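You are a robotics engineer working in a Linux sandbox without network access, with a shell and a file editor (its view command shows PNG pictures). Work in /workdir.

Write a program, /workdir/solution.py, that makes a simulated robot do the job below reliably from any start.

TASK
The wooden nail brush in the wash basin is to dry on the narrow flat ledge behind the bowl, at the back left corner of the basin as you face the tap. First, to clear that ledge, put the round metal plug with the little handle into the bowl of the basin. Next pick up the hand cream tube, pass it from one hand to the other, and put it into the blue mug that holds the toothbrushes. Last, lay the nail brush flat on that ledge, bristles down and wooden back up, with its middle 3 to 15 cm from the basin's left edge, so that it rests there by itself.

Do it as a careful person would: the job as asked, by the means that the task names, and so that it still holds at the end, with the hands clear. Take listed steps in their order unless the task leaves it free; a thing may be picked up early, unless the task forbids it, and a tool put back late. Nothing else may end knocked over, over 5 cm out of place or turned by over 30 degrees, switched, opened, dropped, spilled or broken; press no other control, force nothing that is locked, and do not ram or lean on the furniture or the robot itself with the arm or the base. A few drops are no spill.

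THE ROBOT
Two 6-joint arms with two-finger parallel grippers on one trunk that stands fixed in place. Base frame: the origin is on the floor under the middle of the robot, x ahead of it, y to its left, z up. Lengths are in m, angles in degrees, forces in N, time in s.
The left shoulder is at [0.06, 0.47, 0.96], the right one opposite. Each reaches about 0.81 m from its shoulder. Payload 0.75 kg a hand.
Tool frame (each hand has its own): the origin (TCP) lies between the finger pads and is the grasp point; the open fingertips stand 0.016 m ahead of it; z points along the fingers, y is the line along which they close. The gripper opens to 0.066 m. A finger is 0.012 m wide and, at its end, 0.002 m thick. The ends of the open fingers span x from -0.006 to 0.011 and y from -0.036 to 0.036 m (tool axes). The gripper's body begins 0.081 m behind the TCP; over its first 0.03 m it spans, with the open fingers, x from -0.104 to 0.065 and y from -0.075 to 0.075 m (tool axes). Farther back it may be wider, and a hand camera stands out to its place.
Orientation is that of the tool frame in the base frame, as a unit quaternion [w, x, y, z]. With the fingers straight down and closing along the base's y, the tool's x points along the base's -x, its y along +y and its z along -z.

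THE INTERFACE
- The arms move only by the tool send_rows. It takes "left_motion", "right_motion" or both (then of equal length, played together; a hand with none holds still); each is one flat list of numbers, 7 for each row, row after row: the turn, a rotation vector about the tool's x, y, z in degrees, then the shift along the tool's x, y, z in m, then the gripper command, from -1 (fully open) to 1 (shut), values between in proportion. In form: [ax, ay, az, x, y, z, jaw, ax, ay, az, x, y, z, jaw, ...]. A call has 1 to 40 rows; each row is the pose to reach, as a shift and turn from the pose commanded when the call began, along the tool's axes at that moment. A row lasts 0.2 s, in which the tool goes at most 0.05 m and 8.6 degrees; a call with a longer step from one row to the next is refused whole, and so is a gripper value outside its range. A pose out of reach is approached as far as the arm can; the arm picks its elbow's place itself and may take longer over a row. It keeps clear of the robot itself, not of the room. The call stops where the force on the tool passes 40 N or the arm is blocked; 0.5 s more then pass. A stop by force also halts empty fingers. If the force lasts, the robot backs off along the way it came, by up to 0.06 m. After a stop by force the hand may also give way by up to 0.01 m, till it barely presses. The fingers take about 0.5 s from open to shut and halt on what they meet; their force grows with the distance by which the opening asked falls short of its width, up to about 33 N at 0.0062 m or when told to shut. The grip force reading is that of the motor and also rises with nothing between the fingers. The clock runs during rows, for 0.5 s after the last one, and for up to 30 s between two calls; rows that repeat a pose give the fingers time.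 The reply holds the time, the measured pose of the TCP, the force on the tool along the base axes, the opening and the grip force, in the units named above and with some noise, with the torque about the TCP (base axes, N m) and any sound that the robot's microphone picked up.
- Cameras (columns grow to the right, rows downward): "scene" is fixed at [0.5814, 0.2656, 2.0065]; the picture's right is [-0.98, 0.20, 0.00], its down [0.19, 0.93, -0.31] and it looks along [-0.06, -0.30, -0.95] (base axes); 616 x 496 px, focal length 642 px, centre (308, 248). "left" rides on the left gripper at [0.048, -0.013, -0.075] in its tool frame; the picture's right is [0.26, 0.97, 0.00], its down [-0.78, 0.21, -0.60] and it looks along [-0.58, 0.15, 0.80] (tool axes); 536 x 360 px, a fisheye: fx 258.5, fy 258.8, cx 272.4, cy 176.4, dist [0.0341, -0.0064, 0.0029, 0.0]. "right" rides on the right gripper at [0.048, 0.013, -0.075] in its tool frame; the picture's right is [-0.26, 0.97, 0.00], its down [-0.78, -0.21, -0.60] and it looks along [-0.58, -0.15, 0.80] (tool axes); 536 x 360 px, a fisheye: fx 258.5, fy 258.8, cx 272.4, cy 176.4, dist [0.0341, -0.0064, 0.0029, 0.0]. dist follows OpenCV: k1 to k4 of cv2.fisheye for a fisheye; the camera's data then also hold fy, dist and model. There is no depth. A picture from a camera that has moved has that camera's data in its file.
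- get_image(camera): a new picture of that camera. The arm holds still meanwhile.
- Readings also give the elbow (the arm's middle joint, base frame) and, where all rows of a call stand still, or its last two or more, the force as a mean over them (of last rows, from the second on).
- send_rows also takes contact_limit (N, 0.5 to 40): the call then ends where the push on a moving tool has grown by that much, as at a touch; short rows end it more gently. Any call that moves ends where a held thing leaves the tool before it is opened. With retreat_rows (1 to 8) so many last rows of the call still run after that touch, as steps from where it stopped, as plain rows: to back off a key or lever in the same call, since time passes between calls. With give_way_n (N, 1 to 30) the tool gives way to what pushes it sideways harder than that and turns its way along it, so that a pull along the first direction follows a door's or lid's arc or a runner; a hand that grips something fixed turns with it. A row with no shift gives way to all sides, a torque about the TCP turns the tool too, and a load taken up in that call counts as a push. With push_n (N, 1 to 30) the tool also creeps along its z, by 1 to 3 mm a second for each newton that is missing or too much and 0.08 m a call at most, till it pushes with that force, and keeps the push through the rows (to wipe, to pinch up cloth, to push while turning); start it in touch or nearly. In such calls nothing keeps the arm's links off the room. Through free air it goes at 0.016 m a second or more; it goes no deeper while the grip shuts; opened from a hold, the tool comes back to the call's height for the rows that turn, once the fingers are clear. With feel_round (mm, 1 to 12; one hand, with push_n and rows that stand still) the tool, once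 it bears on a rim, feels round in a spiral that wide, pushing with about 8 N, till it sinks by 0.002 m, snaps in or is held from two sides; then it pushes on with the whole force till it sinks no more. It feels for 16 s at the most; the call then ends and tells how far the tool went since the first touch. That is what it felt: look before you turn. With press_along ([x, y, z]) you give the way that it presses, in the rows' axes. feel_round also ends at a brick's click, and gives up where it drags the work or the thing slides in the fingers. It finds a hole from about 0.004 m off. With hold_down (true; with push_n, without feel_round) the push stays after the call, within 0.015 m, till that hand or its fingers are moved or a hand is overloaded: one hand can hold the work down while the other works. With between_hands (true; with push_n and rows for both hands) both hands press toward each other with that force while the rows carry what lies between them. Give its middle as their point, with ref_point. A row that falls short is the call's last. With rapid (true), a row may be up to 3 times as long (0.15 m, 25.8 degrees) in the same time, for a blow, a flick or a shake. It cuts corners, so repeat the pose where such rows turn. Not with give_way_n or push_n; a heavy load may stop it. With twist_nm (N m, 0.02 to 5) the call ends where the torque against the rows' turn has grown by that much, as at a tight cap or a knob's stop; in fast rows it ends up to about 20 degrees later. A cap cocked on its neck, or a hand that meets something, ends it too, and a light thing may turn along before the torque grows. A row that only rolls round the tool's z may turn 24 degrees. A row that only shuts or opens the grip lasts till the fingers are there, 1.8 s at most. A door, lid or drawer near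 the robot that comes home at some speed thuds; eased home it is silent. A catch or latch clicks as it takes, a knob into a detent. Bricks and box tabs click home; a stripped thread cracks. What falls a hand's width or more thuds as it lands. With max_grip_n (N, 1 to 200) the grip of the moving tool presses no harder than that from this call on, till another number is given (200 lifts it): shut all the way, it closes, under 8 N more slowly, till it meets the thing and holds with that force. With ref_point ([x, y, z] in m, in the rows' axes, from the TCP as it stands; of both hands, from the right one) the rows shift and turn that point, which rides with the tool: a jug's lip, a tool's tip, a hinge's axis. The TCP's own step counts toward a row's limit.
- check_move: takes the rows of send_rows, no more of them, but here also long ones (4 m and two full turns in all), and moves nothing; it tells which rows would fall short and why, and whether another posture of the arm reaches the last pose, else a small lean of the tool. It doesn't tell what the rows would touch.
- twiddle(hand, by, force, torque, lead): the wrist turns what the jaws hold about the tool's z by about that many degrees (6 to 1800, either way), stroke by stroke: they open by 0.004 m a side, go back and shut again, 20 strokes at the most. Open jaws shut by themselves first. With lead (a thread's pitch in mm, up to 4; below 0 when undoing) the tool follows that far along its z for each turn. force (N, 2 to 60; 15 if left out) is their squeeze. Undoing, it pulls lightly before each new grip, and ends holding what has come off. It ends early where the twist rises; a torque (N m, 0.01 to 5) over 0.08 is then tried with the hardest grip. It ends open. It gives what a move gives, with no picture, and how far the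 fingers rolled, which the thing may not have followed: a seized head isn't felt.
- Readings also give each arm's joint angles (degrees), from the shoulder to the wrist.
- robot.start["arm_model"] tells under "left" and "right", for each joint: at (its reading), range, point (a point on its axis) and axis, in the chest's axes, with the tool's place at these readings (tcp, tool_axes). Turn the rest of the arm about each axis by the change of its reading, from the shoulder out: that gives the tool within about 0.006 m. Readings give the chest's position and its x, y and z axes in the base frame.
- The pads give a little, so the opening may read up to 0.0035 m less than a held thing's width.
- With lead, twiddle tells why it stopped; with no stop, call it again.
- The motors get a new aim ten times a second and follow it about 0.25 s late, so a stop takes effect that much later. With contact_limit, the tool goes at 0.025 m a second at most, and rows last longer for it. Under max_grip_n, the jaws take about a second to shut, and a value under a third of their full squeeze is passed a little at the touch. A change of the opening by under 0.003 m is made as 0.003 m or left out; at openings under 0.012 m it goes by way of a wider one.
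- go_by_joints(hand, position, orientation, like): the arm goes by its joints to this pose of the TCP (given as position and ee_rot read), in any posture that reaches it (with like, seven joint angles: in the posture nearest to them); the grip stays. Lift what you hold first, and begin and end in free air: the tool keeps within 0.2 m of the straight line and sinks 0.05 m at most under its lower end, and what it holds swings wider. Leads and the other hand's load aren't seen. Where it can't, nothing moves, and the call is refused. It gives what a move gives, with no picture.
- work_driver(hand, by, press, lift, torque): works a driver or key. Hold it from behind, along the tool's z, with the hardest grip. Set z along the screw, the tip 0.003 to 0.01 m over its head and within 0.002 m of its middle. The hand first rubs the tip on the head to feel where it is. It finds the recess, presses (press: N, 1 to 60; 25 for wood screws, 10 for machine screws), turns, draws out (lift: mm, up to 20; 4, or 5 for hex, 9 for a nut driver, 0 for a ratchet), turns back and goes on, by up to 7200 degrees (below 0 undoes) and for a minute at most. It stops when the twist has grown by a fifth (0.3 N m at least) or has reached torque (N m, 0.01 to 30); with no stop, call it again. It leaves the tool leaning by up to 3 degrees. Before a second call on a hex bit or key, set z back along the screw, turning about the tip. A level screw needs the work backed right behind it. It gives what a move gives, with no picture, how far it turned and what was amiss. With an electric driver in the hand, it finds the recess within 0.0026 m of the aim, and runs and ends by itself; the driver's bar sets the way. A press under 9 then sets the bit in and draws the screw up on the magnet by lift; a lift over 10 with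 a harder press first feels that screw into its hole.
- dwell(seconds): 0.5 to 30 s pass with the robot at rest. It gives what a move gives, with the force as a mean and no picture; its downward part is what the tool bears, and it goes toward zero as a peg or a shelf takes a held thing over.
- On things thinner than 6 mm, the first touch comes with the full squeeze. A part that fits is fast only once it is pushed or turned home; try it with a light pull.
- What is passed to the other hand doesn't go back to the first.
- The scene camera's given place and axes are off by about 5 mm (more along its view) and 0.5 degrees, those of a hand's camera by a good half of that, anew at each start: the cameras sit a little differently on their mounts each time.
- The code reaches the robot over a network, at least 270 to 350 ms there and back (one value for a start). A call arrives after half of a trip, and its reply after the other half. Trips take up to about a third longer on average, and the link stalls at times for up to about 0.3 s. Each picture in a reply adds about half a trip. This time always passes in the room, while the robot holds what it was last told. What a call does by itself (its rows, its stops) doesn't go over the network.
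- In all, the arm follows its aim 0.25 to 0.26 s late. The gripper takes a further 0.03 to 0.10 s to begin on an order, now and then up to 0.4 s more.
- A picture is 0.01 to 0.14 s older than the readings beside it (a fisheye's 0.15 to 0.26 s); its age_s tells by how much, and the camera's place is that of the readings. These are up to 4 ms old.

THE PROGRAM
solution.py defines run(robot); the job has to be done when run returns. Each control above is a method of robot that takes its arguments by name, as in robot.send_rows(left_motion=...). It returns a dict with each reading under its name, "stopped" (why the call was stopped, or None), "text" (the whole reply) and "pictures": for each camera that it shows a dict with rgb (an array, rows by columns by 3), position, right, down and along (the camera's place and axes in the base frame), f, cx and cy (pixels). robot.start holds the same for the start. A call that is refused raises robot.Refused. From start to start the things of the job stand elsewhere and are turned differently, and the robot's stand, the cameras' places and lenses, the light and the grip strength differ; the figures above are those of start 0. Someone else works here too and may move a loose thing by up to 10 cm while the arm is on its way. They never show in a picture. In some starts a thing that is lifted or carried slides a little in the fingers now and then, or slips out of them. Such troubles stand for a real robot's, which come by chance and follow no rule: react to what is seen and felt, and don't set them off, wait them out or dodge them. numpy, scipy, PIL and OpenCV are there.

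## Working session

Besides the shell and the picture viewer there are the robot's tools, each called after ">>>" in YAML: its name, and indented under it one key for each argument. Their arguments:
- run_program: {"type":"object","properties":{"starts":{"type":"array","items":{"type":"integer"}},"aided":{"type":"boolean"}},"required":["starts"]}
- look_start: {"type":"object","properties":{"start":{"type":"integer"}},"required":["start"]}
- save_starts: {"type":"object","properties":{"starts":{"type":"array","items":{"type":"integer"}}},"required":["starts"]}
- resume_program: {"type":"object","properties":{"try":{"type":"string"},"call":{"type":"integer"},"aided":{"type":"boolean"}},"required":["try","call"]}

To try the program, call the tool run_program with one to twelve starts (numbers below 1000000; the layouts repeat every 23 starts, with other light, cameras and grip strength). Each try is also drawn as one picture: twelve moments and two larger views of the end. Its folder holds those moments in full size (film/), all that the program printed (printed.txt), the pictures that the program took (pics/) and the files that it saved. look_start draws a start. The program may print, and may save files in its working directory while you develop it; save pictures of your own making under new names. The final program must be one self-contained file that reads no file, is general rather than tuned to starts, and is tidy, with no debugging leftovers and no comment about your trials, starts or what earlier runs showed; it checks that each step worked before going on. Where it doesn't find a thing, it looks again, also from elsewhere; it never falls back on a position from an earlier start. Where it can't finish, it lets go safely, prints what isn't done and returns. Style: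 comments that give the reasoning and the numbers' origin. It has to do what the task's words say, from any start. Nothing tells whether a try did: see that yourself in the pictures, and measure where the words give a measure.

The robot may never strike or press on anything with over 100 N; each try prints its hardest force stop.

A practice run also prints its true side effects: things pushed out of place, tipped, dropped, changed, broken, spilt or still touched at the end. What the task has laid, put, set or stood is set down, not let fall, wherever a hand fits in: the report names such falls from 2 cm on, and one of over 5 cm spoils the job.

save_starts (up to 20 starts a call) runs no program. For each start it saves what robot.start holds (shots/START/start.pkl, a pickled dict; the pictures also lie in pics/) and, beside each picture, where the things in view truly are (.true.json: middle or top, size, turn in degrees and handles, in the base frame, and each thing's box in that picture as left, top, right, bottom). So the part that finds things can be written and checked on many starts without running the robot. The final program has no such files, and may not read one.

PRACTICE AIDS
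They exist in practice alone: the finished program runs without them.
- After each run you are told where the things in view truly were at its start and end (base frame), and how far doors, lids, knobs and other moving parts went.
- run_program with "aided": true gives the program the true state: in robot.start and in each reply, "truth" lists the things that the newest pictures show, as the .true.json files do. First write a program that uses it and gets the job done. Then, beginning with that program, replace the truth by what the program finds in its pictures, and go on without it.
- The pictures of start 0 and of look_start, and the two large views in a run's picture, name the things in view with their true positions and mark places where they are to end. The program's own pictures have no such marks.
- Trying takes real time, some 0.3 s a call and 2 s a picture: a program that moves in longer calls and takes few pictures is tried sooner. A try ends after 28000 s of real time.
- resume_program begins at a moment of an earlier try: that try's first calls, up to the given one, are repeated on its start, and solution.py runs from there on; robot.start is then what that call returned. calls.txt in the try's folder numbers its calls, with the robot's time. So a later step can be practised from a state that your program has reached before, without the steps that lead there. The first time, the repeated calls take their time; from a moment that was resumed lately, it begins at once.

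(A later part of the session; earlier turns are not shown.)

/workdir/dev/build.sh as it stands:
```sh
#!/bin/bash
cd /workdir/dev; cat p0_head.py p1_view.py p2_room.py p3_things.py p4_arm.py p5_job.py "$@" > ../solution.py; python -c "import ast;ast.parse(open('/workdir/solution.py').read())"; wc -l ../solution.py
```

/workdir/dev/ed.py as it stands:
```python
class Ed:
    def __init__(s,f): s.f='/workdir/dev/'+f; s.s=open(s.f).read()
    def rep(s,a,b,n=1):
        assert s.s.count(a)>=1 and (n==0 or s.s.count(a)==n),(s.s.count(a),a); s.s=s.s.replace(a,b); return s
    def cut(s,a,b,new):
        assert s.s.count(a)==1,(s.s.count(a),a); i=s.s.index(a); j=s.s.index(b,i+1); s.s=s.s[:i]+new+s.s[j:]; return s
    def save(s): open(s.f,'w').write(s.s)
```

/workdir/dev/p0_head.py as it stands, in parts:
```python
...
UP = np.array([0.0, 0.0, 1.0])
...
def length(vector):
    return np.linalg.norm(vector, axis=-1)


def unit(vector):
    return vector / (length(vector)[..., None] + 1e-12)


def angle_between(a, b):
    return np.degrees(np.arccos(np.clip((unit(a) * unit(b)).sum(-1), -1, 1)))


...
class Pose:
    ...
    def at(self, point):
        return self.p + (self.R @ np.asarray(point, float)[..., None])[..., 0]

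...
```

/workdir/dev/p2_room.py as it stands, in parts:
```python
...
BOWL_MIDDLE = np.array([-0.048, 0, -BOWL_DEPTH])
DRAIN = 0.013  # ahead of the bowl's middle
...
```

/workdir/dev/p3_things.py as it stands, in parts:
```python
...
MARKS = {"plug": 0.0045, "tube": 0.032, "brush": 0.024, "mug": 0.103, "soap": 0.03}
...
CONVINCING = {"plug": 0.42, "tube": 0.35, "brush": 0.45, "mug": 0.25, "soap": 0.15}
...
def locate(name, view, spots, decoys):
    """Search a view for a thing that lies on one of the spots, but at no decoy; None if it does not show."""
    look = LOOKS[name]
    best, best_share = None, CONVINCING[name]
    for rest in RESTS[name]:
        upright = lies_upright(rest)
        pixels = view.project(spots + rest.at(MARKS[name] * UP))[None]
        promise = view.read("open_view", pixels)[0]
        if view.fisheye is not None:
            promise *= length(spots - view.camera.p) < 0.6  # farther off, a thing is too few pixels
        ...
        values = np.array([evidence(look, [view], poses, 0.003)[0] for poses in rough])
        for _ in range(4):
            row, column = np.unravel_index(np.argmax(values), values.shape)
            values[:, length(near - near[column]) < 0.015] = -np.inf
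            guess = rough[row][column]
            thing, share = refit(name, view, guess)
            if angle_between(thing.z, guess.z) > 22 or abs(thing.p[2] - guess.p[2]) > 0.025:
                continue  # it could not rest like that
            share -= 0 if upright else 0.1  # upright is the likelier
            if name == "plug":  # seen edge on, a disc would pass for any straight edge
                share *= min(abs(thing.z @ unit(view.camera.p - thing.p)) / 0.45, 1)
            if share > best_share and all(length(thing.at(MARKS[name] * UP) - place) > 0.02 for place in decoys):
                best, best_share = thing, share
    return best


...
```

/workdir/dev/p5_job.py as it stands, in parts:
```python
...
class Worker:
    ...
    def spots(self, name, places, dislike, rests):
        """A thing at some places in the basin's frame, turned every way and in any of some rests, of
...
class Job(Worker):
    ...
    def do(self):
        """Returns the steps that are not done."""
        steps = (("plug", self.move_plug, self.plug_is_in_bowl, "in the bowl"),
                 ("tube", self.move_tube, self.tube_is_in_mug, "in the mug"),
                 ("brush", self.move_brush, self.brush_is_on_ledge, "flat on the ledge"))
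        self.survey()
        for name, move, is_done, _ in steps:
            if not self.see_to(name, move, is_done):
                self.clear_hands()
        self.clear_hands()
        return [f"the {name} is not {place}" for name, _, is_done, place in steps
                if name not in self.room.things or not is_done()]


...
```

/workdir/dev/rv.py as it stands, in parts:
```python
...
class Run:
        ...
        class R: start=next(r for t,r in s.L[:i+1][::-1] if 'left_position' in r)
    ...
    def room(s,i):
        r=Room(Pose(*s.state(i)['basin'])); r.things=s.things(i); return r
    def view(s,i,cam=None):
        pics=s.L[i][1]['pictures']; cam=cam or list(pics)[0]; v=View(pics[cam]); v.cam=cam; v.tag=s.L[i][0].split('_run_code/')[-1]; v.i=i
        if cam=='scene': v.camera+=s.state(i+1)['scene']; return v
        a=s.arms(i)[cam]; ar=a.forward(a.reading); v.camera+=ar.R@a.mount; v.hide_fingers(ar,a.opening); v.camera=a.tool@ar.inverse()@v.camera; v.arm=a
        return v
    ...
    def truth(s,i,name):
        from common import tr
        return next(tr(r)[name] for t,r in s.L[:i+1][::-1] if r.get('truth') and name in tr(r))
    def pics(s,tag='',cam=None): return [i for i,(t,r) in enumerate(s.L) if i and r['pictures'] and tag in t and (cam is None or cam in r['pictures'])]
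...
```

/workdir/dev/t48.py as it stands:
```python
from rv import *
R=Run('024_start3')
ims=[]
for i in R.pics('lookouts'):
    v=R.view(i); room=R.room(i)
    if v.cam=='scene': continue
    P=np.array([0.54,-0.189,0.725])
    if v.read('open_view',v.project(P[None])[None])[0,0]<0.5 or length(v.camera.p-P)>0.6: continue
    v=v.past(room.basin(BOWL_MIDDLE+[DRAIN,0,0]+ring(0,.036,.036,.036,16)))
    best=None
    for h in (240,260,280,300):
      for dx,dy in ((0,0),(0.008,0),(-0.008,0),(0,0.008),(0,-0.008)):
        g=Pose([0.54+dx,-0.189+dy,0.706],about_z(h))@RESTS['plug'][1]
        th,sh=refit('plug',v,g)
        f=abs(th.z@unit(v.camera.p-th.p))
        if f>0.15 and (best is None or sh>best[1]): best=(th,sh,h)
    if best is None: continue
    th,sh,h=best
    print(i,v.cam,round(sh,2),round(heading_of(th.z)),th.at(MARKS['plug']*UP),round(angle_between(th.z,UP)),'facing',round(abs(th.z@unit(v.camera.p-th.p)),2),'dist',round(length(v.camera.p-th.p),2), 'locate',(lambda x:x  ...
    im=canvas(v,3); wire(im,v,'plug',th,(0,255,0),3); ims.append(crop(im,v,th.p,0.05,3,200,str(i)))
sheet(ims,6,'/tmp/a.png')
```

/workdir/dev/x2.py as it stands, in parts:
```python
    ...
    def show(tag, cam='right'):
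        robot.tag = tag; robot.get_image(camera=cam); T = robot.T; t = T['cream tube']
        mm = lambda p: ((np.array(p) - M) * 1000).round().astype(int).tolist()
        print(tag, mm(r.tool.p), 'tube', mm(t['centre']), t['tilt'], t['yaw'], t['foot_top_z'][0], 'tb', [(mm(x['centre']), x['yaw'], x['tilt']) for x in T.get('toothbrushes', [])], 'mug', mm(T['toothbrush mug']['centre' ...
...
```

View /tmp/a.png

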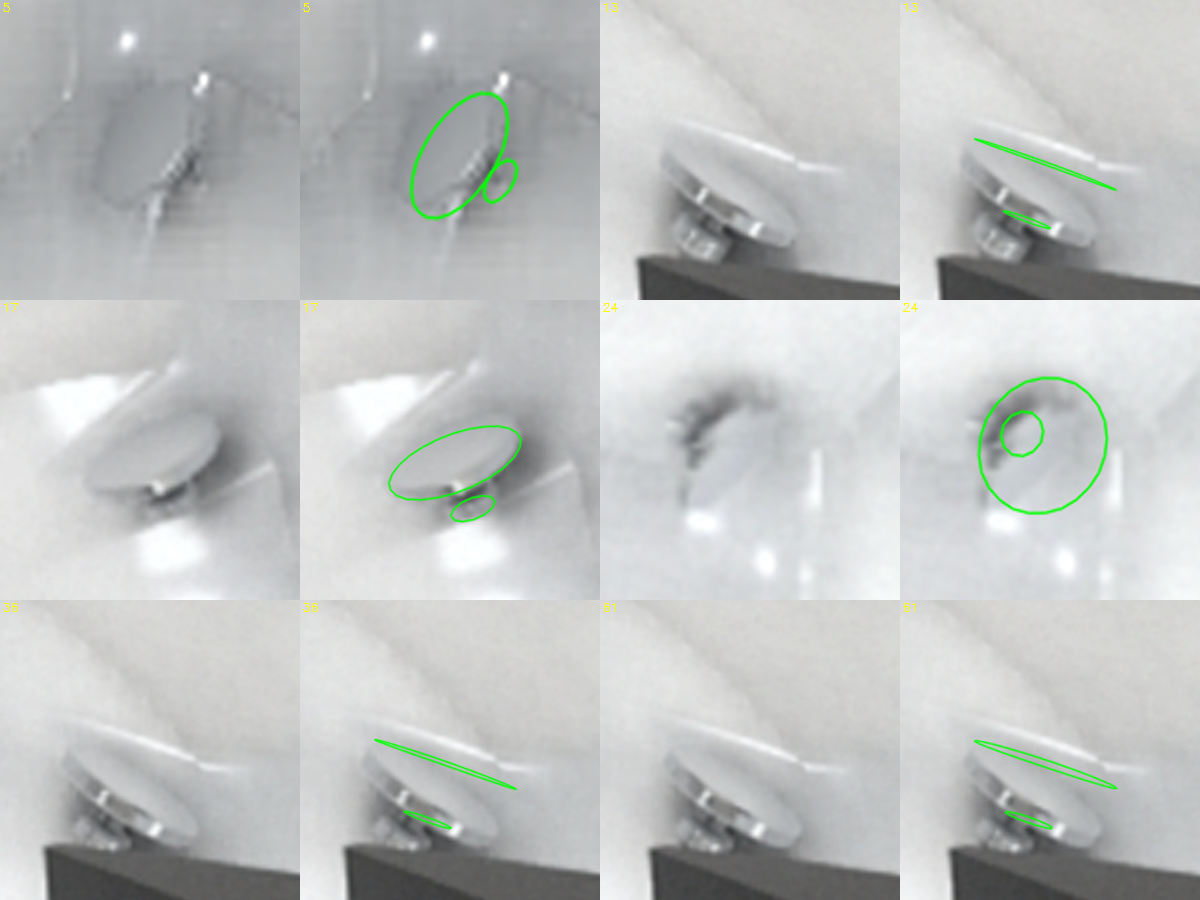

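```bash
cd /workdir/dev; export OMP_NUM_THREADS=1 OPENBLAS_NUM_THREADS=1; sed -i 's/^    v=v.past(room/    cam=v.cam; v=v.past(room/; s/print(i,v.cam/print(i,cam/' t48.py; time python t48.py
```

```text
16 right 0.36 -171 [ 0.542 -0.193  0.726] 131 facing 0.49 dist 0.34 locate None
23 left 0.31 -159 [ 0.542 -0.19   0.721] 127 facing 0.25 dist 0.42 locate None
43 right 0.51 -171 [ 0.542 -0.192  0.726] 129 facing 0.53 dist 0.28 locate None
48 left 0.51 -160 [ 0.54  -0.194  0.721] 130 facing 0.53 dist 0.6 locate None
50 left 0.34 170 [ 0.543 -0.187  0.721] 126 facing 0.18 dist 0.4 locate None
58 left 0.35 169 [ 0.542 -0.194  0.724] 127 facing 0.16 dist 0.57 locate None
65 right 0.41 -172 [ 0.543 -0.19   0.724] 131 facing 0.34 dist 0.3 locate None
70 left 0.51 -162 [ 0.54  -0.192  0.722] 130 facing 0.5 dist 0.55 locate None
72 left 0.31 168 [ 0.545 -0.186  0.721] 124 facing 0.2 dist 0.45 locate None
84 right 0.43 -176 [ 0.543 -0.193  0.725] 134 facing 0.57 dist 0.31 locate None
87 left 0.44 -162 [ 0.538 -0.192  0.722] 128 facing 0.55 dist 0.55 locate None
89 left 0.22 159 [ 0.551 -0.184  0.723] 130 facing 0.21 dist 0.35 locate [ 0.467 -0.003  0.731]
125 left 0.28 171 [ 0.548 -0.182  0.723] 127 facing 0.17 dist 0.43 locate None
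137 left 0.34 -161 [ 0.54  -0.188  0.722] 133 facing 0.31 dist 0.42 locate None
144 right 0.41 -173 [ 0.542 -0.188  0.726] 131 facing 0.48 dist 0.33 locate None
149 left 0.36 -169 [ 0.54  -0.181  0.725] 129 facing 0.49 dist 0.57 locate [ 0.49  -0.005  0.707]
151 left 0.37 -160 [ 0.539 -0.188  0.721] 131 facing 0.48 dist 0.41 locate [0.484 0.008 0.729]
real	1m8.592s
user	1m4.590s
sys	0m5.150s
```

```bash
cd /workdir/dev; export OMP_NUM_THREADS=1 OPENBLAS_NUM_THREADS=1; cat > _e.py <<'E'
from ed import Ed
e=Ed('p3_things.py')
e.rep('''    """Search a view for a thing that lies on one of the spots, but at no decoy; None if it does not show."""''',
'''    """Search a view for a thing that lies on one of the spots, in line with no decoy; None if it does not show."""''')
e.rep('''            share -= 0 if upright else 0.1  # upright is the likelier
            if name == "plug":  # seen edge on, a disc would pass for any straight edge
                share *= min(abs(thing.z @ unit(view.camera.p - thing.p)) / 0.45, 1)
            if share > best_share and all(length(thing.at(MARKS[name] * UP) - place) > 0.02 for place in decoys):
''','''            share -= 0 if upright else PEN  # upright is the likelier
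            sight = unit(thing.at(MARKS[name] * UP) - view.camera.p)
            if name == "plug":  # seen edge on, a disc would pass for any straight edge
                share *= min(abs(thing.z @ sight) / 0.45, 1)
            if share > best_share and all(length(np.cross(sight, place - view.camera.p)) > 0.024 for place in decoys):
                global SH; SH = share
''')
e.save()
E
python _e.py; cat > t48.py <<'E'
import rv
from rv import *
rv.PEN=0.0; rv.CONVINCING['plug']=0.3
run=sys.argv[1]; R=Run(run)
for i in R.pics('lookouts'):
    v=R.view(i); room=R.room(i)
    if v.cam=='scene' and i>30: continue
    x=locate('plug',v,room.spots('plug'),[room.basin.at(BOWL_MIDDLE+[DRAIN,0,0])])
    if x is not None: print(run,i,v.cam,round(rv.SH,2),x.p,round(angle_between(x.z,UP)),'TRUE' if length(x.p-R.truth(i,'plug')['centre'])<0.025 else '',flush=True)
E
(python t48.py 024_start3 > /tmp/o1 & python t48.py 023_start3 > /tmp/o2; wait); cat /tmp/o1 /tmp/o2
```

```text
024_start3 5 scene 0.57 [0.736 0.06  0.833] 130 
024_start3 7 left 0.4 [0.729 0.076 0.835] 129 
024_start3 14 right 0.37 [0.464 0.155 0.705] 1 
024_start3 16 right 0.33 [0.664 0.184 0.811] 1 
024_start3 21 left 0.32 [0.676 0.131 0.808] 2 
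024_start3 23 left 0.34 [ 0.581 -0.311  0.833] 130 
024_start3 41 right 0.36 [0.464 0.152 0.705] 1 
024_start3 43 right 0.44 [0.644 0.072 0.835] 129 
024_start3 48 left 0.37 [ 0.606 -0.124  0.814] 0 
024_start3 50 left 0.39 [ 0.289 -0.018  0.824] 130 
024_start3 56 left 0.38 [ 0.733 -0.083  0.811] 1 
024_start3 63 right 0.36 [0.464 0.147 0.705] 1 
024_start3 65 right 0.45 [0.67  0.083 0.834] 131 
024_start3 70 left 0.5 [ 0.544 -0.183  0.729] 130 TRUE
024_start3 77 left 0.46 [0.713 0.126 0.833] 127 
024_start3 84 right 0.35 [0.623 0.15  0.833] 128 
024_start3 87 left 0.38 [0.681 0.123 0.815] 1 
024_start3 89 left 0.3 [0.628 0.089 0.813] 2 
024_start3 125 left 0.33 [0.642 0.074 0.812] 1 
024_start3 135 left 0.37 [0.693 0.162 0.809] 0 
024_start3 142 right 0.31 [0.463 0.137 0.706] 0 
024_start3 144 right 0.31 [0.666 0.188 0.812] 2 
024_start3 149 left 0.35 [0.679 0.12  0.81 ] 1 
024_start3 151 left 0.33 [ 0.741 -0.091  0.808] 1 
023_start3 5 scene 0.57 [0.736 0.061 0.833] 130 
023_start3 8 left 0.38 [ 0.7   -0.064  0.834] 130 
023_start3 17 right 0.36 [0.668 0.087 0.811] 0 
023_start3 22 left 0.32 [0.688 0.102 0.81 ] 1 
023_start3 28 scene 0.57 [0.736 0.061 0.833] 130 
023_start3 31 left 0.36 [ 0.702 -0.067  0.833] 130 
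023_start3 56 left 0.38 [ 0.702 -0.067  0.833] 129 
023_start3 81 left 0.38 [ 0.701 -0.067  0.833] 131 
```

```bash
cd /workdir/dev; export OMP_NUM_THREADS=1 OPENBLAS_NUM_THREADS=1; cat > _e.py <<'E'
from ed import Ed
e=Ed('p3_things.py')
e.rep('else PEN','else 0.1').rep('                global SH; SH = share\n','').save()
e=Ed('p5_job.py')
e.rep('''[f"the {name} is not {place}" for''','''[f"the {name} was not seen to end {place}" for''')
e.save()
E
python _e.py; sed -n 211,246p p3_things.py; cat p4_arm.py
```

```text
def locate(name, view, spots, decoys):
    """Search a view for a thing that lies on one of the spots, in line with no decoy; None if it does not show."""
    look = LOOKS[name]
    best, best_share = None, CONVINCING[name]
    for rest in RESTS[name]:
        upright = lies_upright(rest)
        pixels = view.project(spots + rest.at(MARKS[name] * UP))[None]
        promise = view.read("open_view", pixels)[0]
        if view.fisheye is not None:
            promise *= length(spots - view.camera.p) < 0.6  # farther off, a thing is too few pixels
        if isinstance(look[0], Skin):
            promise *= view.read(look[0].colour, pixels, 1.5)[0, :, 0]
            promise[np.argsort(-promise)[250:]] = 0
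        near = spots[promise > 0.2]
        if not len(near):
            continue
        headings = range(0, 360, 15) if not upright else [0] if name in ROUND else range(0, 180, 15)
        rough = [Pose(near, about_z(heading)) @ rest for heading in headings]
        values = np.array([evidence(look, [view], poses, 0.003)[0] for poses in rough])
        for _ in range(4):
            row, column = np.unravel_index(np.argmax(values), values.shape)
            values[:, length(near - near[column]) < 0.015] = -np.inf
            guess = rough[row][column]
            thing, share = refit(name, view, guess)
            if angle_between(thing.z, guess.z) > 22 or abs(thing.p[2] - guess.p[2]) > 0.025:
                continue  # it could not rest like that
            share -= 0 if upright else 0.1  # upright is the likelier
            sight = unit(thing.at(MARKS[name] * UP) - view.camera.p)
            if name == "plug":  # seen edge on, a disc would pass for any straight edge
                share *= min(abs(thing.z @ sight) / 0.45, 1)
            if share > best_share and all(length(np.cross(sight, place - view.camera.p)) > 0.024 for place in decoys):
                best, best_share = thing, share
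    return best


def locate_basin(view):


# ---------------------------------------------------------------- arms

# From the arm model: link lengths, the upper arm's bend, and the joints' ranges.
UPPER_ARM, FOREARM, HAND, BEND = 0.3059, 0.3, 0.2, 11.3
LOWEST = np.array([-175, -104, 2, -175, -105, -175])
HIGHEST = np.array([175, 70, 178, 175, 126, 175])
# Measured on free moves: a joint rests SAG past its aim, give or take PLAY of friction. At the
# shoulder both grow with the arm's weight, by so much for each metre that the wrist is out.
SAG = np.array([0, 0.1, 0.3, 0, 0.15, 0])
PLAY = np.array([0.2, 0.2, 0.53, 0.22, 0.3, 0.2])
PER_METRE = np.array([0, 2.1, 0, 0, 0, 0])
STRAIGHT_WRIST = 13  # within this of a straight wrist, rows no longer settle how the wrist rolls
WIDE, EMPTY = 0.066, 0.002  # openings: the widest, and less than anything here leaves


def hand_axes(heading, pitch, roll=0):
    """Tool axes with the fingers raised by pitch from straight down, towards heading.

    With no roll the hand's camera hangs underneath; with 180 it rides on top."""
    return about_z(heading) @ about_y(180 - np.asarray(pitch, float)) @ about_z(roll)


class Arm:
    """One arm: its kinematics, its readings and its moves."""

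    def __init__(self, robot, name):
        self.robot, self.name = robot, name
        self.side = 1 if name == "left" else -1
        self.shoulder = np.array([0.06, 0.47 * self.side, 0.96])
        self.camera = np.array([0.048, -0.013 * self.side, -0.075])  # in the tool frame
        # The left arm counts its three rolling joints the other way round.
        self.signs = np.array([-self.side, 1, 1, -self.side, 1, -self.side])
        # Only the right hand works with its camera on top, which needs the wrist bent either way.
        self.bends = (1,) if name == "left" else (1, -1)
        self.slack = np.zeros(6)  # where each joint's aim lies within its play, from -1 to 1
        self.jaw = WIDE  # the opening last asked for
        self.load, self.hold = None, None  # the name of what it holds, and its pose in the tool frame
        self.misreading = np.zeros(6)  # of the joints, as the hand's pictures show it
        self.snags = []  # the tool poses at which it came to grief
        self.other = None  # the other arm
        self.read(robot.start)

    def read(self, reply):
        w, x, y, z = reply[self.name + "_ee_rot"]
        tool = Pose(reply[self.name + "_position"], Rotation.from_quat([x, y, z, w]).as_matrix())
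        # The tool's pose is given more finely than the angles are.
        self.reading = self.nearest_posture(tool, self.signs * np.delete(reply[self.name + "_joint angles"], 2))
        self.opening = reply[self.name + "_grip_width"]

    @property
    def angles(self):
        return self.reading + self.misreading

    @property
    def tool(self):
        return self.forward(self.angles)

    def links(self, angles):
        """The poses of the shoulder, elbow, forearm, wrist and tool."""
        waist, shoulder, elbow, forearm, wrist, roll = np.moveaxis(angles, -1, 0)
        chain = [Pose(self.shoulder, about_z(waist) @ about_y(shoulder + BEND))]
        for reach, axes in ((UPPER_ARM, about_y(elbow - BEND)), (0, about_z(forearm)),
                            (FOREARM, about_y(wrist)), (HAND, about_z(roll))):
            chain.append(chain[-1] @ Pose(reach * UP, axes))
        return chain

    def forward(self, angles):
        return self.links(angles)[-1]

    def balls(self, angles, opening=None, load=True):
        """The forearm, the hand and its load."""
        chain = self.links(angles)
        finger = FINGER_BALLS + [0, (self.opening if opening is None else opening) / 2, 0, 0]
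        hand = [finger, finger * [1, -1, 1, 1], GRIPPER_BALLS]
        if self.load and load:
            balls = LOAD_BALLS[self.load]
            hand.append(np.c_[self.hold(balls[:, :3]), balls[:, 3]])
        hand = np.vstack(hand)
        places = np.concatenate([chain[-1](hand[:, :3]), chain[2](np.outer([0.12, 0.18, 0.24], UP))], -2)
        # The fingertips are led by the camera; farther back, the hand's true place is less sure.
        margins = np.clip(0.005 - 0.12 * hand[:, 2], 0.005, 0.015)
        return Balls(places, np.r_[hand[:, 3], [0.04] * 3], np.r_[margins, [0.02] * 3])

    def posture(self, tool, bent):
        """The joint angles for a tool pose, with the wrist bent to one side (+1) or the other (-1)."""
        wrist = tool.p - HAND * tool.z - self.shoulder
        span = np.clip(length(wrist), 0.1, UPPER_ARM + FOREARM)
        rise = angle_between(wrist, UP)
        upper, lower = (np.degrees(np.arccos(np.clip((a * a + span ** 2 - b * b) / (2 * a * span), -1, 1)))
                        for a, b in ((UPPER_ARM, FOREARM), (FOREARM, UPPER_ARM)))
        rest = np.swapaxes(about_z(heading_of(wrist)) @ about_y(rise + lower), -1, -2) @ tool.R
        return np.stack([heading_of(wrist), rise - upper - BEND, upper + lower + BEND,
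                         heading_of(bent * rest[..., 2]), bent * angle_between(rest[..., 2], UP),
                         heading_of(bent * rest[..., 2, :] * [-1, 1, 0])], -1)

    def nearest_posture(self, tool, angles):
        both = [self.posture(tool, bent) for bent in (1, -1)]
        return min(both, key=lambda posture: np.abs(posture - angles).sum())

    @staticmethod
    def strain(angles):
        """Zero for an easy posture, above 1 for one to avoid.

        A stretched elbow reads its own friction as a push of nearly 40 N, which stops the arm."""
        # The forearm and the hand roll far for a small move, so they get a wider margin.
        margin = (np.minimum(angles - LOWEST, HIGHEST - angles) / [1, 1, 1, 3, 1, 3]).min(-1)
        return ((shortfall(margin, 25) / 17) ** 2 + (shortfall(margin, 7) / 3.5) ** 2
                + (shortfall(angles[..., 2], 58) / 17) ** 4
                + (shortfall(np.abs(angles[..., 4]), 2 * STRAIGHT_WRIST) / STRAIGHT_WRIST) ** 2)

    def call(self, control, **arguments):
        try:
            reply = getattr(self.robot, control)(**arguments)
        except self.robot.Refused as refusal:
            raise Trouble(f"a move of the {self.name} arm was refused: {refusal}")
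        if reply["stopped"]:
            self.slack = SAG / PLAY  # a stop sets the aim to where the arm is
            self.slack[1] = 1
        for arm in (self, self.other):
            arm.read(reply)
        for arm in (self, self.other):
            if arm.load and arm.opening < EMPTY:
                load, arm.load = arm.load, None
                raise Trouble(f"the {load} slipped out of the {arm.name} hand")
        if reply["stopped"]:
            self.snags.append(self.tool)
            raise Trouble(f"the {self.name} arm was stopped: {reply['stopped']}")

    def send(self, rows, **options):
        flat = [float(value) for row in rows for value in (*row, 1 - 2 * self.jaw / WIDE)]
        self.call("send_rows", **{self.name + "_motion": flat}, **options)

    def grip(self, opening):
        self.jaw = float(np.clip(opening, 0, WIDE))
        self.send(np.zeros((4, 6)))

    def aim_for(self, posture, step=0):
        """The aim that brings the joints to a posture, their last step being this.

        Friction makes a joint that reverses stand still for twice its play, up to 4 cm at the
        tool, so the aim leads by the play. It leads by a little less, to rather fall short."""
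        self.slack = np.clip(self.slack + step / 0.08, -1, 1)
        weight = PER_METRE * length((self.links(posture)[3].p - self.shoulder)[:2])
        return posture - self.misreading - SAG - weight + 0.88 * self.slack * (PLAY + weight)

    def play_rows(self, postures):
        """Pass through postures, the first being the present one, a row for each."""
        aims = [self.aim_for(postures[0])]
        for before, after in zip(postures, postures[1:]):
            aim = self.aim_for(after, after - before)
            # Taking up the play gets rows of its own.
            if np.abs(aim - after + before - aims[-1]).max() > 1:
                aims.append(aim - after + before)
            aims.append(aim)
        aims = self.forward(np.array(aims))
        for first in range(0, len(aims.p) - 1, 40):
            steps = aims[first].inverse() @ aims[first + 1:first + 41]
            self.send(np.c_[turn_of(steps.R), steps.p])

    def line(self, goal, pace):
        """The postures along a straight move of the tool, pace apart."""
        rows = max(length(goal.p - self.tool.p) / pace, length(turn_of(goal.R @ self.tool.R.T)) / 4, 1)
        way = self.tool.line_to(goal, np.linspace(0, 1, int(np.ceil(rows)) + 1))
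        postures = [self.angles]
        for tool in way:
            postures.append(self.nearest_posture(tool, postures[-1]))
        return np.array(postures[1:])

    def move(self, goal, pace=0.015, within=None):
        """Go straight to goal; with within, make up what is missing till it is that near."""
        for _ in range(3):
            self.play_rows(self.line(goal, pace))
            if within is None or length(goal.p - self.tool.p) < within:
                break

    def swing(self, corners):
        """Go by the joints through the postures in corners."""
        run = [self.angles]
        for corner in corners:
            dense = self.forward(np.linspace(run[-1], corner, 21))
            rows = max(length(np.diff(dense.p, axis=0)).sum() / 0.02, np.abs(corner - run[-1]).sum() / 7, 1)
            postures = np.linspace(run[-1], corner, int(np.ceil(rows)) + 1)
            straight = np.abs(postures[:, 4]) < STRAIGHT_WRIST
            for row in range(1, len(postures)):
                if not straight[row - 1:row + 1].any():
                    run.append(postures[row])
                elif not straight[row] or row == len(postures) - 1:
                    self.play_rows(run)
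                    self.cross_wrist(postures[row])
                    run = [postures[row]]
        self.play_rows(run)

    def cross_wrist(self, posture):
        """Rows cannot lead through the straight wrist, so the arm takes that bit by its joints."""
        aim = self.forward(self.aim_for(posture, posture - self.angles))
        x, y, z, w = Rotation.from_matrix(aim.R).as_quat().tolist()
        self.call("go_by_joints", hand=self.name, position=aim.p.tolist(), orientation=[w, x, y, z],
                  like=np.insert(self.signs * posture, 2, 0).tolist())


# ---------------------------------------------------------------- cameras

class HandCamera:
    """An arm's camera. Its pictures also show how it sits on its mount and how the arm misreads."""

    def __init__(self, arm, room):
        self.arm, self.room = arm, room
        self.mount_shift, self.mount_seen = np.zeros(3), 0.45  # less is no proof of a shift
        # The wrist's three joints read some degrees wrong. Measured against things at known places,
        # the first three joints then read wrong so as to make up for part of that.
        self.ways_to_misread = np.array([[-0.33, 0, 0, 1, 0, 0],
                                         [0.13 * arm.side, 0.43, -0.68, 0, 1, 0],
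                                         [0, 0, 0, 0, 0, 1]])
        self.lines = []
        self.look(arm.robot.start)

    def look(self, reply=None):
        arm = self.arm
        view = View((reply or arm.robot.get_image(camera=arm.name))["pictures"][arm.name])
        as_read = arm.forward(arm.reading)
        if arm.opening > WIDE - 0.001:
            shift, seen = view.mount_shift(as_read, arm.side)
            if seen > self.mount_seen:
                self.mount_shift, self.mount_seen = shift, seen
        view.camera += as_read.R @ self.mount_shift
        view.hide_fingers(as_read, arm.opening)
        self.square_up(view)
        view.camera = arm.tool @ as_read.inverse() @ view.camera
        return view

    def square_up(self, view):
        """Find the misreading that best squares all straight edges seen so far with the room.

        Tiles, walls and cupboards run along the basin's axes. The plane through such an edge and
        the camera holds one of these axes, so its normal has no share along that one."""
        normals, sizes = view.lines()
        chain = self.arm.links(self.arm.reading)
        joints = np.array([UP, chain[0].y, chain[1].y, chain[2].z, chain[3].y, chain[4].z])
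        change = np.cross(np.radians(self.ways_to_misread @ joints), normals[:, None])
        self.lines.append((normals @ self.room.basin.R, change @ self.room.basin.R, sizes))
        normals, change, sizes = (np.concatenate(column) for column in zip(*self.lines))
        weights = np.minimum(sizes / 30, 2) / np.sqrt(len(self.lines))
        best = np.zeros(3)
        for leeway, spread, crowd in ((0.017, 3, 150), (0.008, 0.75, 60)):
            def agreement(rows):
                miss = np.abs(normals + np.tensordot(rows, change, (1, 1))).min(-1)
                closeness = np.exp(-np.square(miss / np.hypot(leeway, 0.7 / sizes)) / 2)
                return closeness @ weights - np.square(rows / 3).sum(-1) / 2

            best = search(agreement, best, [spread] * 3, rounds=7, crowd=crowd)[0]
        self.arm.misreading = best @ self.ways_to_misread
```

```bash
cd /workdir/dev; ./build.sh; cat p0_head.py; sed -n 120,192p p1_view.py; awk 'length>120{print FILENAME": "FNR": "length}' p[0-5]_*.py
```

```text
1841 ../solution.py
import itertools
from contextlib import contextmanager
from functools import cache, cached_property, partial
from typing import NamedTuple

import cv2
import numpy as np
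from scipy.spatial.transform import Rotation


class Trouble(Exception):
    """A step did not go as it should."""


@contextmanager
def reported(doing):
    """Print any trouble, and go on after the block."""
    try:
        yield
    except Trouble as trouble:
        print(f"Trouble in {doing}: {trouble}.")


# ---------------------------------------------------------------- geometry
# Lengths are in m and angles in degrees. Nearly everything takes whole arrays of cases at once.

UP = np.array([0.0, 0.0, 1.0])


def turn(vector):
    """Rotation matrices for rotation vectors."""
    matrices = Rotation.from_rotvec(np.array(vector, float).reshape(-1, 3), degrees=True).as_matrix()
    return matrices.reshape(np.shape(vector) + (3,))


def turn_of(matrix):
    return Rotation.from_matrix(matrix).as_rotvec(degrees=True)


def about_x(angle):
    return turn(np.multiply.outer(angle, [1, 0, 0]))


def about_y(angle):
    return turn(np.multiply.outer(angle, [0, 1, 0]))


def about_z(angle):
    return turn(np.multiply.outer(angle, UP))


def length(vector):
    return np.linalg.norm(vector, axis=-1)


def unit(vector):
    return vector / (length(vector)[..., None] + 1e-12)


def angle_between(a, b):
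    return np.degrees(np.arccos(np.clip((unit(a) * unit(b)).sum(-1), -1, 1)))


def heading_of(vector):
    return np.degrees(np.arctan2(vector[..., 1], vector[..., 0]))


def wrap(angle, period=360):
    return (angle + period / 2) % period - period / 2


def shortfall(value, wanted):
    return np.maximum(wanted - value, 0)


def grid(*ranges):
    """All combinations of the ranges, as one column for each."""
    return np.array(list(itertools.product(*ranges)), float).T


class Pose:
    """A place p and axes R (columns). Poses chain with @; calling one maps points."""

    def __init__(self, p=(0, 0, 0), R=np.eye(3)):
        cases = np.broadcast_shapes(np.shape(p)[:-1], np.shape(R)[:-2])
        self.p = np.broadcast_to(p, cases + (3,)).astype(float)
        self.R = np.broadcast_to(R, cases + (3, 3)).astype(float)
        self.x, self.y, self.z = np.moveaxis(self.R, -1, 0)

    def __matmul__(self, other):
        return Pose(self.at(other.p), self.R @ other.R)

    def __add__(self, shift):
        return Pose(self.p + shift, self.R)

    def __getitem__(self, index):
        return Pose(self.p[index], self.R[index])

    def __call__(self, points):
        return np.asarray(points, float) @ np.swapaxes(self.R, -1, -2) + self.p[..., None, :]

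    def at(self, point):
        return self.p + (self.R @ np.asarray(point, float)[..., None])[..., 0]

    def inverse(self):
        back = Pose(R=np.swapaxes(self.R, -1, -2))
        return back + back.at(-self.p)

    def line_to(self, goal, shares):
        swing = turn_of(goal.R @ self.R.T)
        return Pose(self.p + np.outer(shares, goal.p - self.p), turn(np.outer(shares, swing)) @ self.R)


def search(score, start, spread, rounds=18, crowd=150):
    """Maximise score (rows of numbers -> values) by drawing ever closer round the best fifth."""
    random = np.random.default_rng(0)
    mean, cover = np.array(start, float), np.diag(np.square(np.array(spread, float)))
    best, best_value = mean, score(mean[None])[0]
    floor = cover * 1e-6
    for _ in range(rounds):
        rows = mean + random.standard_normal((crowd, len(mean))) @ np.linalg.cholesky(cover + floor).T
        values = score(rows)
        order = np.argsort(-values)[:crowd // 5]
        if values[order[0]] > best_value:
            best, best_value = rows[order[0]], values[order[0]]
        weights = np.log(len(order) + 1) - np.log(np.arange(1, len(order) + 1))
        weights /= weights.sum()
        steps = rows[order] - mean
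        cover = 0.3 * cover + 0.7 * (steps.T * weights) @ steps
        mean = mean + weights @ steps
    return best, best_value
    def sky_blue(self):
        red, green, blue = self.tints
        return self.verdict(np.min([(green - red) / 0.22, (blue - green) / 0.2, (green + 1.5) / 0.6], 0))

    @cached_property
    def navy(self):
        red, green, blue = self.tints
        return self.verdict(np.minimum((blue - np.maximum(red, green)) / 0.24, -green / 1.5))

    @cached_property
    def speckled(self):
        """Fine contrast that runs every way, as that of bristles does. The picture's median is its noise."""
        contrast = np.sqrt(np.abs(cv2.cornerMinEigenVal(cv2.GaussianBlur(self.light, (0, 0), 0.6), 5)))
        return self.verdict(contrast * self.open_view / (0.025 + 3 * np.median(contrast)))

    def hide(self, slices):
        """Mask out a body, given as slices through it, each by some points round its edge."""
        pixels = self.project(slices).round().astype(np.int32)
        hidden = np.zeros(self.rgb.shape[:2], np.uint8)
        for slab in zip(pixels, pixels[1:]):
            cv2.fillConvexPoly(hidden, cv2.convexHull(np.vstack(slab)), 1)
        self.open_view = self.open_view * (1 - cv2.dilate(hidden, np.ones((7, 7), np.uint8)))

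    def hide_fingers(self, tool, opening):
        """Mask out the hand's own fingers and the black corners of the fisheye."""
        rows, columns = np.indices(self.open_view.shape)
        self.open_view[np.hypot(columns - self.centre[0], rows - self.centre[1]) > 1.07 * self.focal[0]] = 0
        z = np.linspace(*FINGER_SECTIONS[[0, -1], 0], 13)
        low, high, *faces = (np.interp(-z, -FINGER_SECTIONS[:, 0], column) for column in FINGER_SECTIONS.T[1:])
        for side in (-1, 1):
            self.hide(tool(np.stack([np.c_[x, side * (opening / 2 + y), z] for x in (low, high) for y in faces], 1)))

    def past(self, slices):
        """This view with one more body masked out."""
        view = View(self.picture)
        view.camera, view.open_view = self.camera, self.open_view
        view.hide(slices)
        return view

    def mount_shift(self, tool, side):
        """How far a hand camera sits off its given place (tool axes), from the open fingertips.

        Also gives the share of their outline that stood out, from 0 to 1."""
        along = np.linspace(0.08, 0.92, 8)[:, None, None, None]
        outline = TIP_OUTLINES * [1, side, 1]
        points, ahead = (tool((outline[:, :-1] + share * np.diff(outline, axis=1)).reshape(-1, 3))
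                         for share in (along, along + 0.02))
        outward = unit(self.project(ahead) - self.project(points))[:, ::-1] * [1, -1] * side
        outward *= np.tile(np.repeat([1, -1], 3), 8)[:, None]
        shift = np.zeros(3)
        for reach, spread in ((4.0, 0.003), (1.5, 0.001)):
            def contrast(shifts):
                pixels = self.project(points - (shifts @ tool.R.T)[:, None])
                outside, inside = (self.read("light", pixels + step * outward, reach / 2) for step in (reach, -reach))
                return np.tanh((outside - inside) / 0.7).mean(1)

            shift, value = search(contrast, shift, [spread] * 3, rounds=12)
        return shift, value

    def lines(self):
        """The straight edges in view: the normal of the plane through each and the camera, and its
        length in pixels."""
        grey = cv2.GaussianBlur(self.light, (0, 0), 0.9)
        grey = np.clip((grey - np.percentile(grey, 99)) * 170 + 250, 0, 255).astype(np.uint8)
        found = cv2.createLineSegmentDetector(cv2.LSD_REFINE_ADV, 0.8, 0.6, 1.0).detect(grey)[0]
        if found is None:
            return np.zeros((0, 3)), np.zeros(0)
        ends = found.reshape(-1, 2, 2)
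        size = length(ends[:, 1] - ends[:, 0])
        along = ends[:, :1] + np.linspace(0, 1, 7)[None, :, None] * (ends[:, 1:] - ends[:, :1])
        keep = (size > 12) & (self.read("open_view", along).mean(1) > 0.8)
        rays = self.rays(ends[keep])
        return unit(np.cross(rays[:, 0], rays[:, 1])), size[keep]
p5_job.py: 145: 122
p5_job.py: 155: 121
p5_job.py: 393: 121
p5_job.py: 474: 125
```

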